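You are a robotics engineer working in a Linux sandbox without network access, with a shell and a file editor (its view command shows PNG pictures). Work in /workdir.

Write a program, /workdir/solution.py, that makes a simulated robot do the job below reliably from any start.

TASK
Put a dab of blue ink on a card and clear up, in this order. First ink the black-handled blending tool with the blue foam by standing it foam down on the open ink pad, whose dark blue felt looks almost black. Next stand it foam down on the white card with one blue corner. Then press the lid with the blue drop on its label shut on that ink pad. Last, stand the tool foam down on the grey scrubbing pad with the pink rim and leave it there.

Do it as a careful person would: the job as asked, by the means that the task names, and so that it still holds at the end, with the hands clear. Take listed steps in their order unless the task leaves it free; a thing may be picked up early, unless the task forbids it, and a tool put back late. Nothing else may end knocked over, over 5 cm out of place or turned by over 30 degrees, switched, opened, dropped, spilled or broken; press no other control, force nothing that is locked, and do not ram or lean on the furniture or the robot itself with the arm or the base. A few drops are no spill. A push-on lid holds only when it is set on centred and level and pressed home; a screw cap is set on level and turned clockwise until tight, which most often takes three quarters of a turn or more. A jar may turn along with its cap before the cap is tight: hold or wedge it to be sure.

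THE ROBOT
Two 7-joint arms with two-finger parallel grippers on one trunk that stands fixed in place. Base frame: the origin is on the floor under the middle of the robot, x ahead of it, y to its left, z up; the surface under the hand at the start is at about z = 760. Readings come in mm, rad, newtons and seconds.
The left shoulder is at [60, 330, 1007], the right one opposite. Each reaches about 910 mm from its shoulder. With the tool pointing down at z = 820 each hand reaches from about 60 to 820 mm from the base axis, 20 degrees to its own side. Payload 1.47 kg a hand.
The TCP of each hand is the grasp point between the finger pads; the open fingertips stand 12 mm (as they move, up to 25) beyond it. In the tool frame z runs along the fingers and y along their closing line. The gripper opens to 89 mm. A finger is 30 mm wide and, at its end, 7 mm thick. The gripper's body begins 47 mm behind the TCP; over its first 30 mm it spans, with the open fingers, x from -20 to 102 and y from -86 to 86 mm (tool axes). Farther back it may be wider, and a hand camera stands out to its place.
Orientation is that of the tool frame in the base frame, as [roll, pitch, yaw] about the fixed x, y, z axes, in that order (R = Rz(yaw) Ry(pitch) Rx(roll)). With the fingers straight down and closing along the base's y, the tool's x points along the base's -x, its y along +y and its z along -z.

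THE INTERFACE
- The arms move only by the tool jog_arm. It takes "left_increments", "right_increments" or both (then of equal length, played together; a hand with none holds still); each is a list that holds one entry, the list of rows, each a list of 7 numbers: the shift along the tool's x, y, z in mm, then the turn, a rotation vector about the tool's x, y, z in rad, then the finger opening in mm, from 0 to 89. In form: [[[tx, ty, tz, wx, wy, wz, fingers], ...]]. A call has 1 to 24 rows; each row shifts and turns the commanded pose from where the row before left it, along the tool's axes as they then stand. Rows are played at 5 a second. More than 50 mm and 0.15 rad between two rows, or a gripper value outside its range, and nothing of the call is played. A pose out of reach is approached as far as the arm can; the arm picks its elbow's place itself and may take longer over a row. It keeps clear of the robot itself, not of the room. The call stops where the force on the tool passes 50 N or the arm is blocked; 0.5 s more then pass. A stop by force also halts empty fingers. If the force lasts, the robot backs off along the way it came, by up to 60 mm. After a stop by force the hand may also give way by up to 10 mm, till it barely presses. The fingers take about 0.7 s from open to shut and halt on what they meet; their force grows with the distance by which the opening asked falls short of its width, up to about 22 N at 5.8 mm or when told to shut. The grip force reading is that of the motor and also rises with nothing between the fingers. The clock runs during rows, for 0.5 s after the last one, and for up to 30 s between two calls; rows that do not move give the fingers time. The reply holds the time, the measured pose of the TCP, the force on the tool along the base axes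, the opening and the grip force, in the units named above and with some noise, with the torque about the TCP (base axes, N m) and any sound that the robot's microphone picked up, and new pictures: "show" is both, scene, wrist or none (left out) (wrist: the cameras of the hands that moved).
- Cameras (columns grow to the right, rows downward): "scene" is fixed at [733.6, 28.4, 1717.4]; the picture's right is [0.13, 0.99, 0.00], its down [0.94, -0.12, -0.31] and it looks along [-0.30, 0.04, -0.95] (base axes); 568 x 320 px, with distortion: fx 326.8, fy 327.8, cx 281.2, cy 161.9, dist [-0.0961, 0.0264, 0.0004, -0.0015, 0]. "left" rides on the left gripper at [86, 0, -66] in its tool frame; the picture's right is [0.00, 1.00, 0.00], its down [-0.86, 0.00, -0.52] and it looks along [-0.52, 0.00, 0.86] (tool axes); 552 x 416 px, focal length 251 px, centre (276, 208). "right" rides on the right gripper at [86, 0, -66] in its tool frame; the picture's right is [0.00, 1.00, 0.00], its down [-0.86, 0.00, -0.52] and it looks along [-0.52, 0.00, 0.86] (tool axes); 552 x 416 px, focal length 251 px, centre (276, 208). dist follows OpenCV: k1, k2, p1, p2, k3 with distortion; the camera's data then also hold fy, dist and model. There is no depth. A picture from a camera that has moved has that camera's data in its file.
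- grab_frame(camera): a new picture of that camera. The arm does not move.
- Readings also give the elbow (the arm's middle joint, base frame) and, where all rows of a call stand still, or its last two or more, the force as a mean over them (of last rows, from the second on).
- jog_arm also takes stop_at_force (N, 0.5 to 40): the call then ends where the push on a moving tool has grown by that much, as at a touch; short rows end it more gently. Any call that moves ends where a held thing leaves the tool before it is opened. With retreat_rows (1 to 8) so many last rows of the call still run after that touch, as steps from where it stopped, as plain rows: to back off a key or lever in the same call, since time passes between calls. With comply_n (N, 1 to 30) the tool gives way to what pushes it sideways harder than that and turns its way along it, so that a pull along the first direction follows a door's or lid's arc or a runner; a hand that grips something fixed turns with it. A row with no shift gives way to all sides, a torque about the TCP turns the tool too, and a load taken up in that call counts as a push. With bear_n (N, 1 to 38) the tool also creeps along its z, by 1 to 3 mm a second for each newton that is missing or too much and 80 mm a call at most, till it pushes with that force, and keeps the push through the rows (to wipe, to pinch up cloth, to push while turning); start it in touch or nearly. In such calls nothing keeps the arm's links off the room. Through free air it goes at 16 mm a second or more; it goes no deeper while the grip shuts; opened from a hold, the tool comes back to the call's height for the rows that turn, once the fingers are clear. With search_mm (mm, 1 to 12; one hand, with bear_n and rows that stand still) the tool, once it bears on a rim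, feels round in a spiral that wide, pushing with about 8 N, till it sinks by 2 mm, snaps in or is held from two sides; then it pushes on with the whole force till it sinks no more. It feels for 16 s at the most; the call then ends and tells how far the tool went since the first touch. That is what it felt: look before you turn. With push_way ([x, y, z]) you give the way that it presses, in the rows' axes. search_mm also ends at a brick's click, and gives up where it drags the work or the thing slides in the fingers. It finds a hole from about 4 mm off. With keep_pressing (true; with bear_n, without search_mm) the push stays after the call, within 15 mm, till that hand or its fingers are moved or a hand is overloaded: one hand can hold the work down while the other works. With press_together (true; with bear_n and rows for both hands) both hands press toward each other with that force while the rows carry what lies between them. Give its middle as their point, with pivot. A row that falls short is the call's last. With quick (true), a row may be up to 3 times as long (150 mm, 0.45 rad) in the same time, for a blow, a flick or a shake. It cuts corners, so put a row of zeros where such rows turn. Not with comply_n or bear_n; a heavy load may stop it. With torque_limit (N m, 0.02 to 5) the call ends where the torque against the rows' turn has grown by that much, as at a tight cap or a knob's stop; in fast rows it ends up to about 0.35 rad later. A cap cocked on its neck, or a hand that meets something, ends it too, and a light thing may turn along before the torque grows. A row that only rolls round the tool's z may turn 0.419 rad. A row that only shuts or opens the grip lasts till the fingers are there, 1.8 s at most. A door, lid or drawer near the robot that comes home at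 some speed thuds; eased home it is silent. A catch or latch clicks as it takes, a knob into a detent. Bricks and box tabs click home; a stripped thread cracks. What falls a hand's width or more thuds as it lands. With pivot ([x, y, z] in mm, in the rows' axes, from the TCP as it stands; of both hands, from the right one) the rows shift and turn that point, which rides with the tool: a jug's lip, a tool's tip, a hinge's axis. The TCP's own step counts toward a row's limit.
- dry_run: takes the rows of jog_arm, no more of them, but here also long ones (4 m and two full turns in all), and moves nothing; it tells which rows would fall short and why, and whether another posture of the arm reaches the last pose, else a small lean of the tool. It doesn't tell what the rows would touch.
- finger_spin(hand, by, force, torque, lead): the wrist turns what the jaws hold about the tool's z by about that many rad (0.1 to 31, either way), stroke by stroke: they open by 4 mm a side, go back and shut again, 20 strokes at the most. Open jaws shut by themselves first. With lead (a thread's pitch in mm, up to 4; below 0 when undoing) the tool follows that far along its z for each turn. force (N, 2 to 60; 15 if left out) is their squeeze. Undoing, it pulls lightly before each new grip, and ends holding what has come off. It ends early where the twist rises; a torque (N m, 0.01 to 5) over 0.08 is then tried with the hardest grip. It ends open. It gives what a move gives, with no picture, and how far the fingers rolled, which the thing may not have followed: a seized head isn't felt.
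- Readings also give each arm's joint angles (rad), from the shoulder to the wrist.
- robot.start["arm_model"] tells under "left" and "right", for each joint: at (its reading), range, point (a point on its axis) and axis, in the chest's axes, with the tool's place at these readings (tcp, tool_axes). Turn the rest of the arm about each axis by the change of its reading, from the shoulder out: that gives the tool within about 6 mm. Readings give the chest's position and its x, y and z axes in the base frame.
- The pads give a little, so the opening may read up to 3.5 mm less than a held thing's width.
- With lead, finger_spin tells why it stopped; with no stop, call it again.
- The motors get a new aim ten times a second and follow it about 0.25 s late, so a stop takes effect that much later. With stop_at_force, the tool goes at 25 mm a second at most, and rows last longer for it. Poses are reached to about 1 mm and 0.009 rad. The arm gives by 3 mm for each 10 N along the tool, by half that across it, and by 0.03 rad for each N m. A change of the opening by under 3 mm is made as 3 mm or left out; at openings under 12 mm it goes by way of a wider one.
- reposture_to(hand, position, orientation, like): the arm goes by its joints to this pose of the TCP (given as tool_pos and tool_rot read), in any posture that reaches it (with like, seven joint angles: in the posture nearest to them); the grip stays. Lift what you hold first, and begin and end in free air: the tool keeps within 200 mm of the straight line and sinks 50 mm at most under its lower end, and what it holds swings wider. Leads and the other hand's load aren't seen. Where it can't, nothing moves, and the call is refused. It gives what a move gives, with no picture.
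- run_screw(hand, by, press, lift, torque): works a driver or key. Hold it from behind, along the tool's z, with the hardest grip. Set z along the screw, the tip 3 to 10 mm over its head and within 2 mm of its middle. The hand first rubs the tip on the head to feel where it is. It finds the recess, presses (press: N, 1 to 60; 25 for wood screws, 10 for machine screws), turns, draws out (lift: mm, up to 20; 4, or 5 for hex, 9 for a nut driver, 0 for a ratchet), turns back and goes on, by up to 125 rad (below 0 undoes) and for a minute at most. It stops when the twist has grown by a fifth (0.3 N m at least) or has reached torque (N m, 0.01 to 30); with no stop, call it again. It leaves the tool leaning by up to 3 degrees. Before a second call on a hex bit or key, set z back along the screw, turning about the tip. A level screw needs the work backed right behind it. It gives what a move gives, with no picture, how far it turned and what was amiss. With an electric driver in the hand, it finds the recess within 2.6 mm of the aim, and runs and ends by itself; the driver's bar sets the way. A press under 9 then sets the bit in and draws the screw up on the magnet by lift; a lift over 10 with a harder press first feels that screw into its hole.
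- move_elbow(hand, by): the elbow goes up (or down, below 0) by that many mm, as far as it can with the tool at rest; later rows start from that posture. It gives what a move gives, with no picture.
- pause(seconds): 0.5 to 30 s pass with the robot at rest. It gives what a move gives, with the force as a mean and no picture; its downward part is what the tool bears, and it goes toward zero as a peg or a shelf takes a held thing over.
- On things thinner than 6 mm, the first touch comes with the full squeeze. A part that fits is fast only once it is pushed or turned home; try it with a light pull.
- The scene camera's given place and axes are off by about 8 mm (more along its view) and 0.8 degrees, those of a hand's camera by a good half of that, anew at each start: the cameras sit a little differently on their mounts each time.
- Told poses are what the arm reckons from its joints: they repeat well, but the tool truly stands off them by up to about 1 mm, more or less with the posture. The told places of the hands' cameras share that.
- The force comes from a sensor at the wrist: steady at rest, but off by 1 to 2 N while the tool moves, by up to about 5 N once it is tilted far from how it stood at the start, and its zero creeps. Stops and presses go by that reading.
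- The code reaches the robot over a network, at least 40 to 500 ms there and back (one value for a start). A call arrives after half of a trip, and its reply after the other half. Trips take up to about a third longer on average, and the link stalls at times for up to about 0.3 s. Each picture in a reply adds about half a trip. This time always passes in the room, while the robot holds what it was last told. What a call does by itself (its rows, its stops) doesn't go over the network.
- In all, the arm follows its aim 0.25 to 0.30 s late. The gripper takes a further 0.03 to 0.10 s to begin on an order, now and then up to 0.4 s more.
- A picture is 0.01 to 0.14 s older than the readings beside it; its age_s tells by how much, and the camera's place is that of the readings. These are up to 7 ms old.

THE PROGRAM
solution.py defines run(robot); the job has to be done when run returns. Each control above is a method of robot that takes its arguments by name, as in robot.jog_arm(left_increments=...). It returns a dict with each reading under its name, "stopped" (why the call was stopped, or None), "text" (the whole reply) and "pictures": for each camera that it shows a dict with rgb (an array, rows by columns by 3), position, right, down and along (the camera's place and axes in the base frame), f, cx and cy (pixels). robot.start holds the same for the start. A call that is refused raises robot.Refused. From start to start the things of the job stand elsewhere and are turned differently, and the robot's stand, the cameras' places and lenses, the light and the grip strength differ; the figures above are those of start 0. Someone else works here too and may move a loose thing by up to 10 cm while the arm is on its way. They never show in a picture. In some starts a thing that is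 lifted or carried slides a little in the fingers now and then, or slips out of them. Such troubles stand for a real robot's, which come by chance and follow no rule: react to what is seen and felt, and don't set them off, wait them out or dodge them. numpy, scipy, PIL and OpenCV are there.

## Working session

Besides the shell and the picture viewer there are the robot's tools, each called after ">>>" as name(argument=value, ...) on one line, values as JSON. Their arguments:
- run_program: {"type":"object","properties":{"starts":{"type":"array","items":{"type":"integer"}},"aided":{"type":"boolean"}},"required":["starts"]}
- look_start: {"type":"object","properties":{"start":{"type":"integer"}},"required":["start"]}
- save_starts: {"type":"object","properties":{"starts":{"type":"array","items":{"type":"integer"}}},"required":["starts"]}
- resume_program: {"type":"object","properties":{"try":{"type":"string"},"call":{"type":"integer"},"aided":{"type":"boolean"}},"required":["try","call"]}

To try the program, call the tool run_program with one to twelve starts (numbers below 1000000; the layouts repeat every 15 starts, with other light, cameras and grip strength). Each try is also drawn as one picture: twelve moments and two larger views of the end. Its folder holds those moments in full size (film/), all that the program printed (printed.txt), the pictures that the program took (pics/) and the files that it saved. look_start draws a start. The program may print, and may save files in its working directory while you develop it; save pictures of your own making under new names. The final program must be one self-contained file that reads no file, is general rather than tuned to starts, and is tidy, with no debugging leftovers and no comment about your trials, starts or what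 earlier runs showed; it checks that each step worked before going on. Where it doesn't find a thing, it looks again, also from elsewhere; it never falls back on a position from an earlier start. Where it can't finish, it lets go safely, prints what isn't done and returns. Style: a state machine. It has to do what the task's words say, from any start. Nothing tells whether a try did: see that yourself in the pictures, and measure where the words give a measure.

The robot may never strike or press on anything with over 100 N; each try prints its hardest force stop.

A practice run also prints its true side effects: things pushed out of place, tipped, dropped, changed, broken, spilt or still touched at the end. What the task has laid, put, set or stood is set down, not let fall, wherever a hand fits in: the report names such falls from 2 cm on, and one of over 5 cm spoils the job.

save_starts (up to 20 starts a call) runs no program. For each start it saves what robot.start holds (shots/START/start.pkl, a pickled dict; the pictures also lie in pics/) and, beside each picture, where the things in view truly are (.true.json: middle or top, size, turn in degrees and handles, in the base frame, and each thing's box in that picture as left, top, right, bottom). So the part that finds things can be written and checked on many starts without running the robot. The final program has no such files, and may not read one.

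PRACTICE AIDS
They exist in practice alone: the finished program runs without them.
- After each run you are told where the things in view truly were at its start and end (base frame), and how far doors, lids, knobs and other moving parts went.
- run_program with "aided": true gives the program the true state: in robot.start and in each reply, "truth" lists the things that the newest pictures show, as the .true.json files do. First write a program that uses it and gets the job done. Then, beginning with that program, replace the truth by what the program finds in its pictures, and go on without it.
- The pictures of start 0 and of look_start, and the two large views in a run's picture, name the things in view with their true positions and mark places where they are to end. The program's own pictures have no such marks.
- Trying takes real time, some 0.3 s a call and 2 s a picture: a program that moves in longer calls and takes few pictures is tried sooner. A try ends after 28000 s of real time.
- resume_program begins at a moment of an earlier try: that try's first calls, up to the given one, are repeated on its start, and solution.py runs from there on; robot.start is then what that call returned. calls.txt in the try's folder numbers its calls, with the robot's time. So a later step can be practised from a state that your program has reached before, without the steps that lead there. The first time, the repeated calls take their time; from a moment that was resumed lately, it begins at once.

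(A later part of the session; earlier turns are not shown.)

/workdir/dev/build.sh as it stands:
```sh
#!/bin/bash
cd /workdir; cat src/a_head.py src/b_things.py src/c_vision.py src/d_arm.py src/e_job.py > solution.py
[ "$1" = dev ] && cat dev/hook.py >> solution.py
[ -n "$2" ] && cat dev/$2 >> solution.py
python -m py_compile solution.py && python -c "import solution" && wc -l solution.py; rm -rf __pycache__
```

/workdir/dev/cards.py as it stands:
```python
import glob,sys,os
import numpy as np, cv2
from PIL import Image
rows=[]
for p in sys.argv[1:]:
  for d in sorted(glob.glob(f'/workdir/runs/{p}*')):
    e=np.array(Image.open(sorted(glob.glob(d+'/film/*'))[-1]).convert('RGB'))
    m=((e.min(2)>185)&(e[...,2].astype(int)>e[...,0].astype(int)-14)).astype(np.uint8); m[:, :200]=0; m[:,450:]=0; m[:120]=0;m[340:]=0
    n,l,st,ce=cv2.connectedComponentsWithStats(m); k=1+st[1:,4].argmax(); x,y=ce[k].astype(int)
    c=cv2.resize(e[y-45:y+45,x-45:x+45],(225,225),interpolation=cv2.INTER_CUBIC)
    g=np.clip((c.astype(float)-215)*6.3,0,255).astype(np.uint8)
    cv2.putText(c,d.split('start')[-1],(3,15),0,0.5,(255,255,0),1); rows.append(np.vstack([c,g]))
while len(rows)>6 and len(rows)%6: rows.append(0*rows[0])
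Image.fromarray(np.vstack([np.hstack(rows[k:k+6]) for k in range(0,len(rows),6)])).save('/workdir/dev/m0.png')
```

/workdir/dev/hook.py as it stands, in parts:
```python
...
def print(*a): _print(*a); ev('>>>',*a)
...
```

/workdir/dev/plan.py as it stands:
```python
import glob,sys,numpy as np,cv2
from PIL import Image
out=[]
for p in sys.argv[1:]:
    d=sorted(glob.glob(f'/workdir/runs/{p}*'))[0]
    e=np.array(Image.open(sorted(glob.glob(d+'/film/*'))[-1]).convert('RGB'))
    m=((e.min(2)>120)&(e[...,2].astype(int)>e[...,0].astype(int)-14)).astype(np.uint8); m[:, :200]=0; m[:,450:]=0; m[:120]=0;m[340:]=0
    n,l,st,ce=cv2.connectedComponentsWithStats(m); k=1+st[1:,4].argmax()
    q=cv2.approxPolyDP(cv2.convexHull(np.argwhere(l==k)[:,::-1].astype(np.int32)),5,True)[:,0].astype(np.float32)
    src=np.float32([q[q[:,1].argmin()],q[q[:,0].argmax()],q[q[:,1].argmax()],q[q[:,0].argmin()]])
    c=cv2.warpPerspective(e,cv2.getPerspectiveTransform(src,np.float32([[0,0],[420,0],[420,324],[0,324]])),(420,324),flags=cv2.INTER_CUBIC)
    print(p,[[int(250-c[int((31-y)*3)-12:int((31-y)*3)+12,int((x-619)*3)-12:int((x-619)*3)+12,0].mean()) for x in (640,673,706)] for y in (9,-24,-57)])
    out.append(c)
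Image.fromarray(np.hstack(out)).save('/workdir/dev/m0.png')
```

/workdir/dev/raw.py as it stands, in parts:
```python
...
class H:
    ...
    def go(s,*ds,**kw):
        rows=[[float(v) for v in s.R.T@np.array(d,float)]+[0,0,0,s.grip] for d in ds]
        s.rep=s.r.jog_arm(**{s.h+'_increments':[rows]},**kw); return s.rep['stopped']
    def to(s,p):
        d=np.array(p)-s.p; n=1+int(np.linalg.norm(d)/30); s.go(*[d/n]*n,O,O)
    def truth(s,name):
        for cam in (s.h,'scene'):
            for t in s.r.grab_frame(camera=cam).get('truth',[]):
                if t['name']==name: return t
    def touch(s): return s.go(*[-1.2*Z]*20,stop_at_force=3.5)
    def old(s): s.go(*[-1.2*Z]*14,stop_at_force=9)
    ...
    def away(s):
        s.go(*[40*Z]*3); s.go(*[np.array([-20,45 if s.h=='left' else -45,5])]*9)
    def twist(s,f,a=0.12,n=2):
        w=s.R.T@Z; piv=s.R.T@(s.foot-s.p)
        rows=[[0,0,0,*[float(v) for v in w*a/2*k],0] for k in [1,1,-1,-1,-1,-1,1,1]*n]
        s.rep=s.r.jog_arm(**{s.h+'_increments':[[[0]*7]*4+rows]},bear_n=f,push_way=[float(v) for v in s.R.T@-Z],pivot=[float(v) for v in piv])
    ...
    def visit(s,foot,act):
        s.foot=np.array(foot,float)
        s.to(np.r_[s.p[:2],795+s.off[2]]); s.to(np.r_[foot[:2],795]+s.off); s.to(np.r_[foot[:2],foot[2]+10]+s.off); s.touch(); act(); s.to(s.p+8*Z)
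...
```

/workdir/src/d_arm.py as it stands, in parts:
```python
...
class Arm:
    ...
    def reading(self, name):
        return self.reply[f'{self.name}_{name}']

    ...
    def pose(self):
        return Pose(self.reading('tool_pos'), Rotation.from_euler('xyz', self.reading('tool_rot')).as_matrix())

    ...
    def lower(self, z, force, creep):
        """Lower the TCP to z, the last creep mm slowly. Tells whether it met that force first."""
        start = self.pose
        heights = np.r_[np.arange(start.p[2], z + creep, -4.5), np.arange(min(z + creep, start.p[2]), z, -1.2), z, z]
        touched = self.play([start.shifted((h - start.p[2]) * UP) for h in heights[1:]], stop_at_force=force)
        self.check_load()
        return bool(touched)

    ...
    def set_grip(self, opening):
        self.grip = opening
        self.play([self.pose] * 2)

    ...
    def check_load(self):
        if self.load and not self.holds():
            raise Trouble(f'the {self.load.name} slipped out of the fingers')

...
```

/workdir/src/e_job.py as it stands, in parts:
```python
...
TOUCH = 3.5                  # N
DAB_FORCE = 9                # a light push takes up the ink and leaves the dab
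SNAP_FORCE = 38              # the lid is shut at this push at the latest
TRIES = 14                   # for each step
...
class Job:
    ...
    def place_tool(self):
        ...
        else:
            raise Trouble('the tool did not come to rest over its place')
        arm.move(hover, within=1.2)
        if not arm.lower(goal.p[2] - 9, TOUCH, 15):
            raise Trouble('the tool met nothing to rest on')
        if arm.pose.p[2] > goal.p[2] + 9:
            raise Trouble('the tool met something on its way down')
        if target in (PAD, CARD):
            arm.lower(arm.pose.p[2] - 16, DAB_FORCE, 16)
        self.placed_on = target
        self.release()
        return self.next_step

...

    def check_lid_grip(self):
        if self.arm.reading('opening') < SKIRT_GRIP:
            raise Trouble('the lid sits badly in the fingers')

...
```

View /workdir/dev/m0.png

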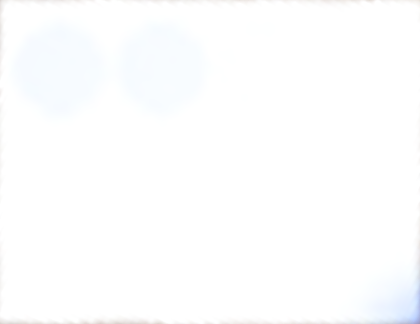

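```bash
cd /workdir && cat >> dev/raw.py <<'EOF'
def stand(h,t):
    h.grip=41; h.go(O,O)
    while t>0: h.r.pause(seconds=min(t,30)); t-=30
    h.grip=0; h.go(O,O)
EOF
cat dev/raw.py > solution.py; cat >> solution.py <<'EOF'
def run(robot):
    h=H(robot); h.off=h.p-np.array(h.truth('blue foam pad')['centre'])
    acts=[lambda:stand(h,1),lambda:(h.old(),stand(h,1)),lambda:stand(h,10),lambda:stand(h,60),lambda:(h.old(),stand(h,60)),lambda:stand(h,10)]
    for spot,act in zip([(x,y,761) for y in (53,0) for x in (594,639,684)],acts):
        h.visit(spot,act); print(spot,h.p.round(),h.rep['left_opening'])
    h.away()
EOF
```

```text
(no output)
```

>>> resume_program(try="043_start1", call=75, aided=true)

```text
start 1: the program ran to its end; ended at 375 s after 55 calls; force stops 0; side effects: blender blue is still touched; picture: runs/050_start1/film.png
truly, at the start (base frame, mm): blending tool for blue ink middle [653.0, -56.0, 773.0], turned -84.0 degrees; blue ink pad middle [645.0, 158.0, 768.0], turned -59.0 degrees; white card with a blue corner middle [639.0, 27.0, 761.0], its own corners [[570.0, 81.0, 760.0], [569.0, -27.0, 760.0], [709.0, -28.0, 760.0], [709.0, 80.0, 760.0]], 100% lying open; stamp scrubbing pad middle [630.0, -244.0, 767.0], turned 73.0 degrees; blue foam pad middle [692.0, -51.0, 779.0], turned -84.0 degrees; ink roller middle [617.0, -420.0, 767.0], turned -90.0 degrees; blue ink pad lid middle [734.0, 201.0, 767.0], turned -64.0 degrees; rubber roller middle [685.0, -420.0, 776.0], turned to 1.8 degrees (shut 0.0, open 360.0)
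truly, at the end (base frame, mm): blending tool for blue ink middle [505.0, 405.0, 889.0], turned -167.0 degrees; blue ink pad middle [644.0, 157.0, 768.0], turned -59.0 degrees; white card with a blue corner middle [639.0, 27.0, 761.0], its own corners [[569.0, 81.0, 760.0], [569.0, -27.0, 760.0], [709.0, -27.0, 760.0], [709.0, 81.0, 760.0]], 100% lying open; stamp scrubbing pad middle [630.0, -244.0, 767.0], turned 73.0 degrees; blue foam pad middle [505.0, 405.0, 850.0], turned -167.0 degrees; cream card middle [620.0, 515.0, 761.0], its own corners [[552.0, 571.0, 760.0], [548.0, 463.0, 760.0], [688.0, 459.0, 760.0], [692.0, 567.0, 760.0]], 100% lying open; white gift tag blank middle [785.0, 380.0, 761.0], its own corners [[746.0, 411.0, 760.0], [740.0, 358.0, 760.0], [824.0, 349.0, 760.0], [830.0, 402.0, 760.0]], 100% lying open; kraft gift tag blank middle [782.0, 470.0, 761.0], its own corners [[737.0, 493.0, 760.0], [742.0, 439.0, 760.0], [827.0, 447.0, 760.0], [822.0, 501.0, 760.0]], 100% lying open; blue ink pad lid middle [734.0, 201.0, 767.0], turned -64.0 degrees; craft heat tool middle [646.0, -535.0, 785.0], turned -90.0 degrees; ink roller middle [617.0, -420.0, 767.0], turned -90.0 degrees; stamping platform lid middle [628.0, 730.0, 773.0], turned to -0.5 degrees (shut 0.0, open 171.0); stamping platform middle [631.0, 730.0, 769.0], turned -90.0 degrees; scrap card with trial dabs middle [808.0, 580.0, 761.0], its own corners [[731.0, 624.0, 760.0], [746.0, 517.0, 760.0], [885.0, 536.0, 760.0], [870.0, 643.0, 760.0]], 100% lying open; red ink pad lid middle [850.0, 255.0, 772.0], turned -79.0 degrees; rubber roller middle [685.0, -420.0, 776.0], turned to 1.8 degrees (shut 0.0, open 360.0)
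truly, parts that move: rubber roller turns from 0 (shut) to 360 (open) degrees: 1.8 at the start, 1.8 to 1.8 on the way, 1.8 at the end; tool stand turntable turns from 0 (shut) to 360 (open) degrees: -0 at the start, -0 to -0 on the way, -0 at the end; stamping platform lid turns from 0 (shut) to 171 (open) degrees: -0.5 at the start, -0.5 to -0.5 on the way, -0.5 at the end
(594, 53, 761) [597.  52. 840.] 16.9
(639, 53, 761) [642.  52. 840.] 16.9
(684, 53, 761) [686.  52. 840.] 16.9
(594, 0, 761) [596.  -1. 840.] 16.9
(639, 0, 761) [641.  -0. 839.] 16.9
(684, 0, 761) [686.  -1. 838.] 16.9
```

```bash
cd /workdir && cp dev/solution_v5.py solution.py; python dev/cards.py 050
```

```text
(no output)
```

View /workdir/dev/m0.png

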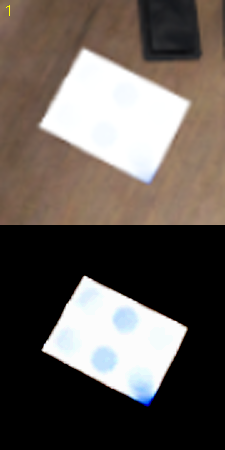

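```bash
cd /workdir && cat dev/raw.py > solution.py; cat >> solution.py <<'EOF'
def run(robot):
    h=H(robot); h.to(h.p+20*Z); h.away()
EOF
grep -n "take_tool\|place_tool" runs/043_start1/moves.txt | sed 's/ q \[[^]]*\]//; s/^[0-9]*://; s/ gf [0-9.]*//' | cut -c1-190 | tail -24
```

```text
55 place_tool r rows 15 9 grip 0.0 goal [645.7, 136.4, 832.6] off [0.5, 0.4, 15.2] F [-0.4, 1.0, 2.0] T [-0.13, -0.09, -0.04] open 17.6 t 124.1 stopped in row 10 (right hand): the force on t
56 place_tool r rows 2  grip 41.6 goal [646.2, 136.8, 847.8] off [-0.9, -0.3, -0.9] F [-0.4, 1.3, 0.5] T [-0.19, -0.05, -0.03] open 41.8 t 125.3 None
57 place_tool r rows 4  grip 41.6 goal [645.3, 136.5, 920.3] off [0.0, -0.3, 0.2] F [-0.5, 1.2, 0.3] T [-0.16, -0.06, -0.04] open 41.8 t 126.8 None
67 take_tool l rows 9  grip 64.0 goal [645.1, 159.0, 898.2] off [0.9, -0.0, -0.6] F [-0.2, -0.3, -0.3] T [0.05, -0.04, 0.0] open 64.1 t 143.9 None
69 take_tool l rows 3  grip 64.0 goal [644.4, 158.8, 887.6] off [-0.1, -0.8, 0.5] F [-0.1, -0.2, -0.5] T [0.03, -0.02, 0.0] open 64.1 t 145.3 None
70 take_tool l rows 14 4.5 grip 64.0 goal [644.3, 158.0, 848.2] off [-0.1, 0.8, 0.1] F [0.3, 0.2, 0.1] T [-0.03, 0.04, 0.0] open 64.1 t 148.7 None
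71 take_tool l rows 2  grip 0.0 goal [644.2, 158.8, 848.3] off [0.1, -0.1, 0.1] F [0.1, 0.2, 0.1] T [-0.02, 0.0, 0.0] open 17.3 t 150.4 None
72 place_tool l rows 3  grip 0.0 goal [644.3, 158.7, 864.4] off [-0.5, -0.6, -0.1] F [-0.2, 0.0, -0.3] T [0.01, -0.02, 0.0] open 17.3 t 151.6 None
73 place_tool l rows 8  grip 0.0 goal [639.2, 14.2, 864.2] off [0.4, 0.7, -0.6] F [0.0, 0.1, -0.7] T [-0.01, 0.01, 0.0] open 17.3 t 153.8 None
75 place_tool l rows 3  grip 0.0 goal [643.9, 11.6, 866.5] off [-0.3, -0.5, -0.2] F [0.0, 0.2, -0.3] T [-0.02, 0.01, 0.0] open 17.3 t 155.3 None
76 place_tool l rows 20 3.5 grip 0.0 goal [643.6, 11.1, 825.5] off [0.2, -0.4, 7.7] F [-0.1, -0.1, 1.3] T [0.04, -0.03, 0.0] open 17.3 t 159.1 stopped in row 16 (left hand): the force on the
77 place_tool l rows 15 9 grip 0.0 goal [643.8, 10.7, 817.2] off [0.7, 0.1, 16.2] F [0.1, -0.1, 1.4] T [0.04, 0.02, 0.0] open 17.3 t 161.3 stopped in row 8 (left hand): the force on the tool
78 place_tool l rows 2  grip 41.3 goal [644.5, 10.8, 833.4] off [-1.3, 0.8, -0.8] F [0.1, -0.1, 0.0] T [0.02, 0.03, 0.0] open 41.0 t 162.7 None
79 place_tool l rows 4  grip 41.3 goal [643.2, 11.6, 896.7] off [0.3, -0.8, 0.3] F [0.5, -0.1, 0.2] T [0.02, 0.07, -0.01] open 41.0 t 164.1 None
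160 take_tool r rows 11  grip 64.0 goal [641.8, 12.1, 882.3] off [0.4, 0.4, -1.0] F [0.3, 0.9, 0.0] T [-0.14, 0.03, 0.01] open 64.1 t 287.2 None
162 take_tool r rows 3  grip 64.0 goal [640.0, 11.8, 871.3] off [-0.2, -0.4, 0.3] F [-0.1, 0.8, 0.2] T [-0.11, -0.01, 0.0] open 64.1 t 288.6 None
163 take_tool r rows 14 4.5 grip 64.0 goal [639.8, 11.4, 832.3] off [0.0, -0.3, -0.2] F [0.3, 0.8, 0.3] T [-0.12, 0.04, 0.0] open 64.1 t 292.0 None
164 take_tool r rows 2  grip 0.0 goal [639.8, 11.1, 832.1] off [0.1, 0.0, 0.2] F [0.2, 0.9, 0.5] T [-0.14, 0.02, 0.01] open 17.3 t 293.4 None
165 place_tool r rows 3  grip 0.0 goal [639.9, 11.1, 864.1] off [0.0, 0.4, -0.5] F [0.3, 0.8, 0.0] T [-0.13, 0.03, 0.01] open 17.3 t 294.6 None
166 place_tool r rows 11  grip 0.0 goal [629.5, -244.1, 864.0] off [-0.5, -0.4, -0.2] F [0.1, 0.9, 0.3] T [-0.14, 0.01, 0.0] open 17.3 t 297.4 None
168 place_tool r rows 3  grip 0.0 goal [628.9, -244.9, 864.0] off [0.1, 0.5, -0.2] F [0.3, 0.8, 0.0] T [-0.13, 0.04, 0.0] open 17.3 t 298.9 None
169 place_tool r rows 17 3.5 grip 0.0 goal [629.0, -244.4, 836.0] off [0.1, -0.1, 10.0] F [0.5, 0.9, 0.8] T [-0.13, 0.0, 0.01] open 17.3 t 301.6 stopped in row 11 (right hand): the force on 
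170 place_tool r rows 2  grip 41.3 goal [629.1, -244.5, 846.0] off [0.0, 0.0, 0.0] F [0.3, 0.9, 0.3] T [-0.15, 0.03, 0.01] open 41.8 t 302.8 None
171 place_tool r rows 4  grip 41.3 goal [629.1, -244.5, 896.3] off [0.1, 0.2, -0.3] F [0.3, 0.7, 0.4] T [-0.1, 0.03, -0.01] open 41.8 t 304.3 None
```

>>> resume_program(try="043_start1", call=77)

```text
start 1: the program ran to its end; ended at 167 s after 3 calls; force stops 0; side effects: blender blue is still touched; picture: runs/051_start1/film.png
truly, at the start (base frame, mm): blending tool for blue ink middle [653.0, -56.0, 773.0], turned -84.0 degrees; blue ink pad middle [645.0, 158.0, 768.0], turned -59.0 degrees; white card with a blue corner middle [639.0, 27.0, 761.0], its own corners [[570.0, 81.0, 760.0], [569.0, -27.0, 760.0], [709.0, -28.0, 760.0], [709.0, 80.0, 760.0]], 100% lying open; stamp scrubbing pad middle [630.0, -244.0, 767.0], turned 73.0 degrees; blue foam pad middle [692.0, -51.0, 779.0], turned -84.0 degrees; ink roller middle [617.0, -420.0, 767.0], turned -90.0 degrees; blue ink pad lid middle [734.0, 201.0, 767.0], turned -64.0 degrees; rubber roller middle [685.0, -420.0, 776.0], turned to 1.8 degrees (shut 0.0, open 360.0)
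truly, at the end (base frame, mm): blending tool for blue ink middle [463.0, 416.0, 986.0], turned -170.0 degrees; blue ink pad middle [644.0, 157.0, 768.0], turned -59.0 degrees; white card with a blue corner middle [639.0, 27.0, 761.0], its own corners [[569.0, 81.0, 760.0], [569.0, -27.0, 760.0], [709.0, -28.0, 760.0], [709.0, 80.0, 760.0]], 100% lying open; stamp scrubbing pad middle [630.0, -244.0, 767.0], turned 73.0 degrees; blue foam pad middle [461.0, 417.0, 947.0], turned -170.0 degrees; cream card middle [620.0, 515.0, 761.0], its own corners [[552.0, 571.0, 760.0], [548.0, 463.0, 760.0], [688.0, 459.0, 760.0], [692.0, 567.0, 760.0]], 100% lying open; craft heat tool middle [646.0, -535.0, 785.0], turned -90.0 degrees; ink roller middle [617.0, -420.0, 767.0], turned -90.0 degrees; rubber roller middle [685.0, -420.0, 776.0], turned to 1.8 degrees (shut 0.0, open 360.0); kraft gift tag blank middle [782.0, 470.0, 761.0], its own corners [[737.0, 493.0, 760.0], [742.0, 439.0, 760.0], [827.0, 447.0, 760.0], [822.0, 501.0, 760.0]], 100% lying open; white gift tag blank middle [785.0, 380.0, 761.0], its own corners [[746.0, 411.0, 760.0], [740.0, 358.0, 760.0], [824.0, 349.0, 760.0], [830.0, 402.0, 760.0]], 100% lying open; blue ink pad lid middle [734.0, 201.0, 767.0], turned -64.0 degrees; stamping platform lid middle [628.0, 730.0, 773.0], turned to -0.5 degrees (shut 0.0, open 171.0); stamping platform middle [631.0, 730.0, 769.0], turned -90.0 degrees
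truly, parts that move: rubber roller turns from 0 (shut) to 360 (open) degrees: 1.8 at the start, 1.8 to 1.8 on the way, 1.8 at the end; stamping platform lid turns from 0 (shut) to 171 (open) degrees: -0.5 at the start, -0.5 to -0.5 on the way, -0.5 at the end
```

```bash
cd /workdir && cp dev/solution_v5.py solution.py; python dev/dab.py 051
```

```text
051_start1 white 255 dab 15 
```

```bash
cd /workdir && cat dev/raw.py > solution.py; cat >> solution.py <<'EOF'
def run(robot):
    h=H(robot); h.off=h.p-np.array(h.truth('blue foam pad')['centre']); print(h.h,h.off,h.rep[h.h+'_tool_rot'])
    def olds(n): return lambda:[stand(h,0)]+[h.old() for _ in range(n)]
    def tw(): stand(h,0); h.twist(6,0.25,2); h.twist(6,0.25,2)
    def taps():
        for _ in range(8): h.go(3*Z,O); h.touch()
    plan=[(olds(4),olds(1)),(None,olds(4)),(tw,olds(1)),(None,tw),(taps,taps),(None,olds(1))]
    h.to(h.p+15*Z)
    for spot,(pad,act) in zip([(x,y,761) for y in (9,-24) for x in (640,673,706)],plan):
        if pad: h.visit(PADSPOT,pad)
        h.visit(spot,act); t={t['name']:t for t in robot.grab_frame(camera='scene').get('truth',[])}
        print(spot,h.p.round(),h.rep[h.h+'_opening'],t.get('blue ink pad',{}).get('centre'),t.get('white card with a blue corner',{}).get('own_corners',[0])[0])
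    h.away()
EOF
```

```text
(no output)
```

>>> resume_program(try="044_start495005", call=70, aided=true)

```text
start 495005: the program ran to its end; ended at 366 s after 116 calls; force stops 0; side effects: blender blue is still touched; picture: runs/052_start495005/film.png
truly, at the start (base frame, mm): blending tool for blue ink middle [703.0, -106.0, 773.0], turned -84.0 degrees; blue ink pad middle [588.0, 119.0, 768.0], turned -48.0 degrees; white card with a blue corner middle [689.0, -24.0, 761.0], its own corners [[620.0, 31.0, 760.0], [619.0, -77.0, 760.0], [759.0, -78.0, 760.0], [759.0, 30.0, 760.0]], 100% lying open; stamp scrubbing pad middle [477.0, -239.0, 767.0], turned 93.0 degrees; blue foam pad middle [742.0, -101.0, 779.0], turned -84.0 degrees; ink roller middle [667.0, -470.0, 767.0], turned -90.0 degrees
truly, at the end (base frame, mm): blending tool for blue ink middle [517.0, 386.0, 978.0], turned -165.0 degrees; blue ink pad middle [589.0, 119.0, 768.0], turned -48.0 degrees; white card with a blue corner middle [688.0, -24.0, 761.0], its own corners [[619.0, 32.0, 760.0], [616.0, -76.0, 760.0], [756.0, -80.0, 760.0], [759.0, 28.0, 760.0]], 100% lying open; stamp scrubbing pad middle [477.0, -239.0, 767.0], turned 93.0 degrees; blue foam pad middle [516.0, 387.0, 939.0], turned -165.0 degrees; cream card middle [670.0, 465.0, 761.0], its own corners [[602.0, 521.0, 760.0], [598.0, 413.0, 760.0], [738.0, 408.0, 760.0], [742.0, 516.0, 760.0]], 100% lying open; ink roller middle [667.0, -470.0, 767.0], turned -90.0 degrees; craft heat tool middle [696.0, -585.0, 785.0], turned -90.0 degrees; kraft gift tag blank middle [832.0, 420.0, 761.0], its own corners [[787.0, 443.0, 760.0], [792.0, 389.0, 760.0], [877.0, 397.0, 760.0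], [872.0, 450.0, 760.0]], 100% lying open; white gift tag blank middle [835.0, 330.0, 761.0], its own corners [[796.0, 361.0, 760.0], [790.0, 307.0, 760.0], [875.0, 299.0, 760.0], [880.0, 352.0, 760.0]], 100% lying open; stamping platform lid middle [678.0, 680.0, 773.0], turned to -0.5 degrees (shut 0.0, open 171.0); stamping platform middle [681.0, 680.0, 769.0], turned -90.0 degrees; blue ink pad lid middle [784.0, 151.0, 767.0], turned -64.0 degrees; scrap card with trial dabs middle [858.0, 530.0, 761.0], its own corners [[781.0, 574.0, 760.0], [796.0, 467.0, 760.0], [935.0, 486.0, 760.0], [920.0, 593.0, 760.0]], 100% lying open
truly, parts that move: stamping platform lid turns from 0 (shut) to 171 (open) degrees: -0.5 at the start, -0.5 to -0.5 on the way, -0.5 at the end
left [ 1.5  1.2 68.4] [3.141, -0.207, -0.523]
(640, 9, 761) [642.  10. 838.] 17.3 [587.0, 120.0, 768.0] [619.0, 31.0, 760.0]
(673, 9, 761) [675.  10. 838.] 17.3 [587.0, 120.0, 768.0] [618.0, 31.0, 760.0]
(706, 9, 761) [708.  10. 838.] 17.3 [587.0, 120.0, 768.0] [617.0, 31.0, 760.0]
(640, -24, 761) [642. -22. 832.] 17.3 [587.0, 120.0, 768.0] [620.0, 32.0, 760.0]
(673, -24, 761) [676. -23. 838.] 16.7 [589.0, 119.0, 768.0] [620.0, 32.0, 760.0]
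(706, -24, 761) [708. -24. 836.] 16.3 [589.0, 119.0, 768.0] [619.0, 32.0, 760.0]
```

```bash
cd /workdir && cp dev/solution_v5.py solution.py; python dev/plan.py 052
```

```text
052 [[-1, 31, 1], [41, -5, -2], [-5, -5, -5]]
```

View /workdir/dev/m0.png

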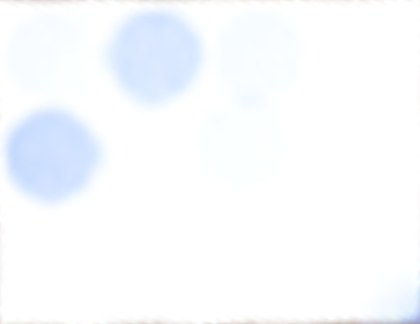

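```bash
cd /workdir && python - <<'EOF'
p='src/e_job.py'
s=open(p).read()
s=s.replace('''            arm.lower(arm.pose.p[2] - 16, DAB_FORCE, 16)
        self.placed_on''','''            self.dab()
        self.placed_on''')
s=s.replace('''    def check_lid_grip(self):''','''    def dab(self):
        """Let the tool settle flat on its foam, take it again and push it down a few times."""
        arm = self.arm
        arm.set_grip(arm.reading('opening') + 24)
        arm.set_grip(0)
        arm.check_load()
        lowest = arm.pose.p[2] - 4      # the handle may slide in the fingers
        for _ in range(DABS):
            if arm.pose.p[2] > lowest:
                arm.lower(arm.pose.p[2] - 16, DAB_FORCE, 16)

    def check_lid_grip(self):''')
s=s.replace('''DAB_FORCE = 9                # a light push takes up the ink and leaves the dab
''','''DAB_FORCE = 9                # light pushes take up the ink and leave the dab
DABS = 5
''')
open(p,'w').write(s)
EOF
dev/build.sh dev
```

```text
1511 solution.py
```

>>> run_program(starts=[495005,105001,30013,14,555009])

```text
start 495005: the program ran to its end; ended at 326 s after 166 calls; force stops 0; side effects: none; picture: runs/053_start495005/film.png
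truly, at the start (base frame, mm): blending tool for blue ink middle [703.0, -106.0, 773.0], turned -84.0 degrees; blue ink pad middle [588.0, 119.0, 768.0], turned -48.0 degrees; white card with a blue corner middle [689.0, -24.0, 761.0], its own corners [[620.0, 31.0, 760.0], [619.0, -77.0, 760.0], [759.0, -78.0, 760.0], [759.0, 30.0, 760.0]], 100% lying open; stamp scrubbing pad middle [477.0, -239.0, 767.0], turned 93.0 degrees; blue foam pad middle [742.0, -101.0, 779.0], turned -84.0 degrees; ink roller middle [667.0, -470.0, 767.0], turned -90.0 degrees
truly, at the end (base frame, mm): blending tool for blue ink middle [480.0, -235.0, 816.0], turned -135.0 degrees; white card with a blue corner middle [689.0, -24.0, 761.0], its own corners [[619.0, 31.0, 760.0], [619.0, -77.0, 760.0], [759.0, -78.0, 760.0], [759.0, 30.0, 760.0]], 100% lying open; stamp scrubbing pad middle [477.0, -239.0, 767.0], turned 93.0 degrees; stamping platform lid middle [678.0, 680.0, 773.0], turned to -0.5 degrees (shut 0.0, open 171.0); ink roller middle [667.0, -470.0, 767.0], turned -90.0 degrees; stamping platform middle [681.0, 680.0, 769.0], turned -90.0 degrees; craft heat tool middle [696.0, -585.0, 785.0], turned -90.0 degrees; cream card middle [670.0, 465.0, 761.0], its own corners [[602.0, 521.0, 760.0], [598.0, 413.0, 760.0], [738.0, 408.0, 760.0], [742.0, 516.0, 760.0]], 100% lying open; blue foam pad middle [480.0, -235.0, 777.0], turned -135.0 degrees
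truly, parts that move: heat tool switch turns from -12 (shut) to 12 (open) degrees: -12 at the start, -12 to -12 on the way, -12 at the end; rubber roller turns from 0 (shut) to 360 (open) degrees: 1.8 at the start, 1.8 to 1.8 on the way, 1.8 at the end; stamping platform lid turns from 0 (shut) to 171 (open) degrees: -0.5 at the start, -0.5 to -0.5 on the way, -0.5 at the end
Done: stand the tool on the ink pad
Done: stand the tool on the card
The lid snapped home.
Done: press the lid shut on the ink pad
Done: leave the tool on the scrubbing pad
All done.
calls 166 pics 39 time 326.0 cpu 17

start 105001: the program ran to its end; ended at 349 s after 166 calls; force stops 0; side effects: none; picture: runs/053_start105001/film.png
truly, at the start (base frame, mm): blending tool for blue ink middle [653.0, -56.0, 773.0], turned -84.0 degrees; blue ink pad middle [645.0, 158.0, 768.0], turned -59.0 degrees; white card with a blue corner middle [639.0, 26.0, 761.0], its own corners [[570.0, 81.0, 760.0], [569.0, -27.0, 760.0], [709.0, -28.0, 760.0], [709.0, 80.0, 760.0]], 100% lying open; stamp scrubbing pad middle [630.0, -244.0, 767.0], turned 73.0 degrees; blue ink pad lid middle [734.0, 201.0, 767.0], turned -64.0 degrees; white gift tag blank middle [785.0, 380.0, 761.0], its own corners [[746.0, 411.0, 760.0], [740.0, 357.0, 760.0], [825.0, 349.0, 760.0], [830.0, 402.0, 760.0]], 100% lying open; red ink pad lid middle [850.0, 255.0, 772.0], turned -79.0 degrees; blue foam pad middle [692.0, -51.0, 779.0], turned -84.0 degrees; red ink pad middle [850.0, 255.0, 768.0], turned -79.0 degrees; yellow ink pad lid middle [854.0, 132.0, 772.0], turned -97.0 degrees; yellow ink pad middle [854.0, 132.0, 768.0], turned -97.0 degrees; cream card middle [620.0, 515.0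, 761.0], its own corners [[552.0, 571.0, 760.0], [548.0, 463.0, 760.0], [688.0, 458.0, 760.0], [692.0, 566.0, 760.0]], 100% lying open; kraft gift tag blank middle [782.0, 470.0, 761.0], its own corners [[737.0, 493.0, 760.0], [742.0, 439.0, 760.0], [827.0, 447.0, 760.0], [822.0, 500.0, 760.0]], 100% lying open; ink roller middle [617.0, -420.0, 767.0], turned -90.0 degrees; teal ink pad lid middle [850.0, 10.0, 772.0], turned -87.0 degrees; teal ink pad middle [850.0, 10.0, 768.0], turned -87.0 degrees
truly, at the end (base frame, mm): blending tool for blue ink middle [631.0, -245.0, 816.0], turned -156.0 degrees; blue ink pad middle [642.0, 161.0, 768.0], turned -58.0 degrees; white card with a blue corner middle [639.0, 27.0, 761.0], its own corners [[569.0, 81.0, 760.0], [569.0, -27.0, 760.0], [709.0, -27.0, 760.0], [709.0, 81.0, 760.0]], 100% lying open; stamp scrubbing pad middle [630.0, -244.0, 767.0], turned 73.0 degrees; cream card middle [620.0, 515.0, 761.0], its own corners [[552.0, 571.0, 760.0], [548.0, 463.0, 760.0], [688.0, 458.0, 760.0], [692.0, 566.0, 760.0]], 100% lying open; craft heat tool middle [646.0, -535.0, 785.0], turned -90.0 degrees; stamping platform lid middle [628.0, 730.0, 773.0], turned to -0.5 degrees (shut 0.0, open 171.0); stamping platform middle [631.0, 730.0, 769.0], turned -90.0 degrees; ink roller middle [617.0, -420.0, 767.0], turned -90.0 degrees; heat tool switch middle [705.0, -536.0, 815.0], turned to -12.0 degrees (shut -12.0, open 12.0); seal embosser middle [637.0, -740.0, 803.0], turned -90.0 degrees; rubber roller middle [684.0, -420.0, 776.0], turned to 1.8 degrees (shut 0.0, open 360.0)
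truly, parts that move: heat tool switch turns from -12 (shut) to 12 (open) degrees: -12 at the start, -12 to -12 on the way, -12 at the end; rubber roller turns from 0 (shut) to 360 (open) degrees: 1.8 at the start, 1.8 to 1.8 on the way, 1.8 at the end; stamping platform lid turns from 0 (shut) to 171 (open) degrees: -0.5 at the start, -0.5 to -0.5 on the way, -0.5 at the end
Done: stand the tool on the ink pad
Done: stand the tool on the card
The lid snapped home.
Done: press the lid shut on the ink pad
Done: leave the tool on the scrubbing pad
All done.
calls 166 pics 39 time 348.9 cpu 18

start 30013: the program ran to its end; ended at 345 s after 187 calls; force stops 0; side effects: none; picture: runs/053_start30013/film.png
truly, at the start (base frame, mm): blending tool for blue ink middle [753.0, -56.0, 773.0], turned -84.0 degrees; blue ink pad middle [647.0, 176.0, 768.0], turned 114.0 degrees; white card with a blue corner middle [739.0, 26.0, 761.0], its own corners [[670.0, 81.0, 760.0], [669.0, -27.0, 760.0], [809.0, -28.0, 760.0], [809.0, 80.0, 760.0]], 100% lying open; stamp scrubbing pad middle [612.0, -139.0, 767.0], turned 110.0 degrees; blue foam pad middle [792.0, -51.0, 779.0], turned -84.0 degrees
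truly, at the end (base frame, mm): blending tool for blue ink middle [612.0, -136.0, 816.0], turned -166.0 degrees; white card with a blue corner middle [738.0, 27.0, 761.0], its own corners [[669.0, 81.0, 760.0], [668.0, -27.0, 760.0], [808.0, -27.0, 760.0], [808.0, 81.0, 760.0]], 100% lying open; stamp scrubbing pad middle [612.0, -139.0, 767.0], turned 110.0 degrees; embosser lever middle [717.0, -740.0, 875.0], turned to -0.0 degrees (shut 0.0, open 33.0); cream card middle [720.0, 515.0, 761.0], its own corners [[652.0, 571.0, 760.0], [648.0, 463.0, 760.0], [788.0, 458.0, 760.0], [792.0, 566.0, 760.0]], 100% lying open; stamping platform lid middle [728.0, 730.0, 773.0], turned to -0.5 degrees (shut 0.0, open 171.0); ink roller middle [717.0, -420.0, 767.0], turned -90.0 degrees; stamping platform middle [731.0, 730.0, 769.0], turned -90.0 degrees; craft heat tool middle [746.0, -535.0, 785.0], turned -90.0 degrees; seal embosser middle [737.0, -740.0, 803.0], turned -90.0 degrees; embosser die middle [760.0, -740.0, 783.0], slid to -0.0 (shut 0.0, open 8.0)
truly, parts that move: embosser lever turns from 0 (shut) to 33 (open) degrees: -0 at the start, -0 to -0 on the way, -0 at the end; embosser die slides from 0 (shut) to 8 (open) mm: -0 at the start, -0 to -0 on the way, -0 at the end; heat tool switch turns from -12 (shut) to 12 (open) degrees: -12 at the start, -12 to -12 on the way, -12 at the end; stamping platform lid turns from 0 (shut) to 171 (open) degrees: -0.5 at the start, -0.5 to -0.5 on the way, -0.5 at the end; rubber roller turns from 0 (shut) to 360 (open) degrees: 1.8 at the start, 1.8 to 1.8 on the way, 1.8 at the end; tool stand turntable turns from 0 (shut) to 360 (open) degrees: -0 at the start, -0 to -0 on the way, -0 at the end
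Done: stand the tool on the ink pad
Done: stand the tool on the card
The lid snapped home.
Done: press the lid shut on the ink pad
Done: leave the tool on the scrubbing pad
All done.
calls 187 pics 49 time 344.8 cpu 18

start 14: the program ran to its end; ended at 301 s after 168 calls; force stops 0; side effects: none; picture: runs/053_start14/film.png
truly, at the start (base frame, mm): blending tool for blue ink middle [703.0, -106.0, 773.0], turned -84.0 degrees; blue ink pad middle [662.0, 122.0, 768.0], turned 53.0 degrees; white card with a blue corner middle [689.0, -24.0, 761.0], its own corners [[620.0, 31.0, 760.0], [619.0, -77.0, 760.0], [759.0, -78.0, 760.0], [759.0, 30.0, 760.0]], 100% lying open; stamp scrubbing pad middle [525.0, -260.0, 767.0], turned 169.0 degrees; blue ink pad lid middle [784.0, 151.0, 767.0], turned -64.0 degrees; cream card middle [670.0, 465.0, 761.0], its own corners [[602.0, 521.0, 760.0], [598.0, 413.0, 760.0], [738.0, 408.0, 760.0], [742.0, 516.0, 760.0]], 100% lying open; white gift tag blank middle [835.0, 330.0, 761.0], its own corners [[796.0, 361.0, 760.0], [790.0, 307.0, 760.0], [875.0, 299.0, 760.0], [880.0, 352.0, 760.0]], 100% lying open; ink roller middle [667.0, -470.0, 767.0], turned -90.0 degrees; blue foam pad middle [742.0, -101.0, 779.0], turned -84.0 degrees; red ink pad lid middle [900.0, 205.0, 772.0], turned -79.0 degrees; red ink pad middle [900.0, 205.0, 768.0], turned -79.0 degrees; kraft gift tag blank middle [832.0, 420.0, 761.0], its own corners [[787.0, 443.0, 760.0], [792.0, 389.0, 760.0], [877.0, 397.0, 760.0], [872.0, 450.0, 760.0]], 100% lying open; rubber roller middle [734.0, -470.0, 776.0], turned to 1.8 degrees (shut 0.0, open 360.0); yellow ink pad lid middle [904.0, 82.0, 772.0], turned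 -97.0 degrees; yellow ink pad middle [904.0, 82.0, 768.0], turned -97.0 degrees
truly, at the end (base frame, mm): blending tool for blue ink middle [524.0, -263.0, 816.0], turned -165.0 degrees; white card with a blue corner middle [688.0, -23.0, 761.0], its own corners [[618.0, 31.0, 760.0], [618.0, -77.0, 760.0], [757.0, -77.0, 760.0], [758.0, 31.0, 760.0]], 100% lying open; stamp scrubbing pad middle [525.0, -260.0, 767.0], turned 169.0 degrees; embosser lever middle [667.0, -790.0, 875.0], turned to -0.0 degrees (shut 0.0, open 33.0); stamping platform lid middle [678.0, 680.0, 773.0], turned to -0.5 degrees (shut 0.0, open 171.0); ink roller middle [667.0, -470.0, 767.0], turned -90.0 degrees; stamping platform middle [681.0, 680.0, 769.0], turned -90.0 degrees; craft heat tool middle [696.0, -585.0, 785.0], turned -90.0 degrees; cream card middle [670.0, 465.0, 761.0], its own corners [[602.0, 521.0, 760.0], [598.0, 413.0, 760.0], [738.0, 408.0, 760.0], [742.0, 516.0, 760.0]], 100% lying open; heat tool switch middle [755.0, -586.0, 815.0], turned to -12.0 degrees (shut -12.0, open 12.0); seal embosser middle [687.0, -790.0, 803.0], turned -90.0 degrees; blue foam pad middle [524.0, -263.0, 777.0], turned -165.0 degrees; rubber roller middle [734.0, -470.0, 776.0], turned to 1.8 degrees (shut 0.0, open 360.0); embosser die middle [710.0, -790.0, 783.0], slid to -0.0 (shut 0.0, open 8.0)
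truly, parts that move: rubber roller turns from 0 (shut) to 360 (open) degrees: 1.8 at the start, 1.8 to 1.8 on the way, 1.8 at the end; embosser lever turns from 0 (shut) to 33 (open) degrees: -0 at the start, -0 to -0 on the way, -0 at the end; heat tool switch turns from -12 (shut) to 12 (open) degrees: -12 at the start, -12 to -12 on the way, -12 at the end; embosser die slides from 0 (shut) to 8 (open) mm: -0 at the start, -0 to -0 on the way, -0 at the end; stamping platform lid turns from 0 (shut) to 171 (open) degrees: -0.5 at the start, -0.5 to -0.5 on the way, -0.5 at the end
Done: stand the tool on the ink pad
Done: stand the tool on the card
The lid snapped home.
Done: press the lid shut on the ink pad
Done: leave the tool on the scrubbing pad
All done.
calls 168 pics 39 time 300.9 cpu 17

start 555009: the program ran to its end; ended at 327 s after 172 calls; force stops 0; side effects: none; picture: runs/053_start555009/film.png
truly, at the start (base frame, mm): blending tool for blue ink middle [653.0, -156.0, 773.0], turned -84.0 degrees; blue ink pad middle [578.0, 59.0, 768.0], turned -98.0 degrees; white card with a blue corner middle [639.0, -74.0, 761.0], its own corners [[570.0, -19.0, 760.0], [569.0, -127.0, 760.0], [709.0, -128.0, 760.0], [709.0, -20.0, 760.0]], 100% lying open; stamp scrubbing pad middle [424.0, -340.0, 767.0], turned 88.0 degrees; blue ink pad lid middle [734.0, 101.0, 767.0], turned -64.0 degrees; blue foam pad middle [691.0, -151.0, 779.0], turned -84.0 degrees; cream card middle [620.0, 415.0, 761.0], its own corners [[552.0, 471.0, 760.0], [548.0, 363.0, 760.0], [688.0, 358.0, 760.0], [692.0, 466.0, 760.0]], 100% lying open
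truly, at the end (base frame, mm): blending tool for blue ink middle [424.0, -340.0, 816.0], turned -135.0 degrees; white card with a blue corner middle [639.0, -74.0, 761.0], its own corners [[569.0, -20.0, 760.0], [569.0, -128.0, 760.0], [708.0, -128.0, 760.0], [709.0, -20.0, 760.0]], 100% lying open; stamp scrubbing pad middle [424.0, -340.0, 767.0], turned 88.0 degrees; ink roller middle [617.0, -520.0, 767.0], turned -90.0 degrees; stamping platform lid middle [628.0, 630.0, 773.0], turned to -0.5 degrees (shut 0.0, open 171.0); stamping platform middle [631.0, 630.0, 769.0], turned -90.0 degrees; craft heat tool middle [646.0, -635.0, 785.0], turned -90.0 degrees; blue foam pad middle [424.0, -340.0, 777.0], turned -135.0 degrees; embosser lever middle [617.0, -840.0, 875.0], turned to -0.0 degrees (shut 0.0, open 33.0); heat tool switch middle [705.0, -636.0, 815.0], turned to -12.0 degrees (shut -12.0, open 12.0); rubber roller middle [684.0, -520.0, 776.0], turned to 1.8 degrees (shut 0.0, open 360.0); cream card middle [620.0, 415.0, 761.0], its own corners [[552.0, 471.0, 760.0], [548.0, 363.0, 760.0], [688.0, 358.0, 760.0], [692.0, 466.0, 760.0]], 100% lying open; seal embosser middle [637.0, -840.0, 803.0], turned -90.0 degrees; embosser die middle [660.0, -840.0, 783.0], slid to -0.0 (shut 0.0, open 8.0)
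truly, parts that move: embosser lever turns from 0 (shut) to 33 (open) degrees: -0 at the start, -0 to -0 on the way, -0 at the end; heat tool switch turns from -12 (shut) to 12 (open) degrees: -12 at the start, -12 to -12 on the way, -12 at the end; rubber roller turns from 0 (shut) to 360 (open) degrees: 1.8 at the start, 1.8 to 1.8 on the way, 1.8 at the end; embosser die slides from 0 (shut) to 8 (open) mm: -0 at the start, -0 to -0 on the way, -0 at the end; stamping platform lid turns from 0 (shut) to 171 (open) degrees: -0.5 at the start, -0.5 to -0.5 on the way, -0.5 at the end; tool stand turntable turns from 0 (shut) to 360 (open) degrees: -0 at the start, -0 to -0 on the way, -0 at the end
Done: stand the tool on the ink pad
Done: stand the tool on the card
The lid snapped home.
Done: press the lid shut on the ink pad
Done: leave the tool on the scrubbing pad
All done.
calls 172 pics 41 time 326.8 cpu 17
```

```bash
cd /workdir && python dev/dab.py 053 | cut -d'|' -f1; python dev/cards.py 053; for r in runs/053*; do echo $r; grep " 9 grip" $r/moves.txt | sed 's/.* place_tool \(.\).*goal \[[^,]*, [^,]*, \([^]]*\)\] off \[[^,]*, [^,]*, \([^]]*\)\].* open \([0-9.]*\).*/\1 \2 \3 \4/' | awk '{printf "%s %.1f/%s  ",$1,$2+$3,$4}'; echo; done
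```

```text
053_start105001 white 255 dab 60  
053_start14 white 250 dab 61  
053_start30013 white 248 dab 56  
053_start495005 white 249 dab 74  
053_start555009 white 252 dab 82  
runs/053_start105001
r 846.2/17.1  r 845.8/17.1  r 844.7/17.1  r 844.4/16.8  r 843.6/16.8  l 830.8/17.1  l 830.8/17.1  l 830.8/17.1  l 830.5/17.1  l 830.4/17.1  
runs/053_start14
r 847.0/17.2  r 846.6/17.2  r 846.3/17.2  r 846.1/17.2  r 845.8/17.2  l 832.4/16.8  l 832.2/16.8  l 831.9/16.8  l 831.9/16.8  l 831.9/16.8  
runs/053_start30013
r 849.8/17.7  r 849.5/17.7  r 849.4/17.2  r 849.5/17.2  r 849.3/17.2  l 831.6/17.2  l 831.6/17.2  l 831.6/16.8  l 831.7/16.8  l 831.6/16.8  
runs/053_start495005
r 847.3/17.3  r 846.6/17.3  r 846.0/17.3  r 836.4/16.0  l 832.5/16.7  l 832.4/16.7  l 832.4/16.7  l 832.2/16.7  l 832.1/16.7  
runs/053_start555009
r 848.1/17.6  r 848.3/17.6  r 848.0/17.3  r 847.9/17.3  r 847.6/17.3  r 831.8/16.9  r 831.7/16.9  r 831.6/16.9  r 831.5/16.9  r 831.3/16.9  
```

View /workdir/dev/m0.png

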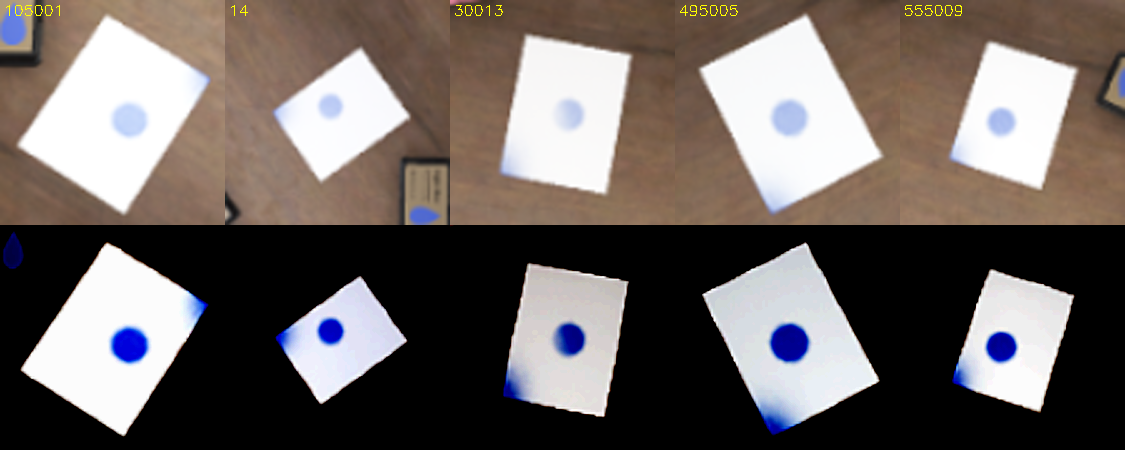

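```bash
cd /workdir && dev/build.sh && cp solution.py dev/solution_v6.py && wc -l solution.py && grep -n -i -E "pickle|open\(|hook|truth|imwrite|\.save|debug|TODO" solution.py; awk 'length>120{print FILENAME": "FNR}' solution.py; python -c "import ast,sys;ast.parse(open('solution.py').read());print('ok')"; python -m pyflakes solution.py 2>&1 | head
```

```text
1425 solution.py
1425 solution.py
798:        self.todo = list(STEPS_OF_JOB)
818:        for step in self.todo:
820:        if not self.todo:
827:        if not self.todo or self.tries > TRIES:
831:        return self.inspect_lid if self.todo[0] is LID else self.inspect_tool
856:        target = self.todo[0]
861:                if not self.todo or self.todo[0] is LID:
863:        self.find(self.todo[0])
941:        """Hook one lowered corner of the lid over the pad's rim, draw it tight, and level the lid.
948:        def hooked(corner, outward, up, tilt):
955:            return self.cost(arm, hooked(corner, 0, 0, 1), OPEN, (TOOL,)) - clearance / 50
959:        arm.move(hooked(corner, 1.7, high, 1))
962:        arm.move(hooked(corner, 1.7, high, 1), hooked(corner, 1.7, 13, 1), within=0.6)
964:        low = hooked(corner, 1.7, 1.4, 1).p[2]
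969:        arm.play([hooked(corner, *stage) for stage in stages], stop_at_force=2 * TOUCH)
1011:        print('Done:', STEPS_OF_JOB[self.todo.pop(0)])
1259:        places = [self.poses[t].p for t in (thing, self.todo[0] if thing is TOOL else PAD) if t in self.poses]
1351:        tool, target = self.poses[TOOL], self.todo[0]
ok
python3.13: No module named pyflakes
```

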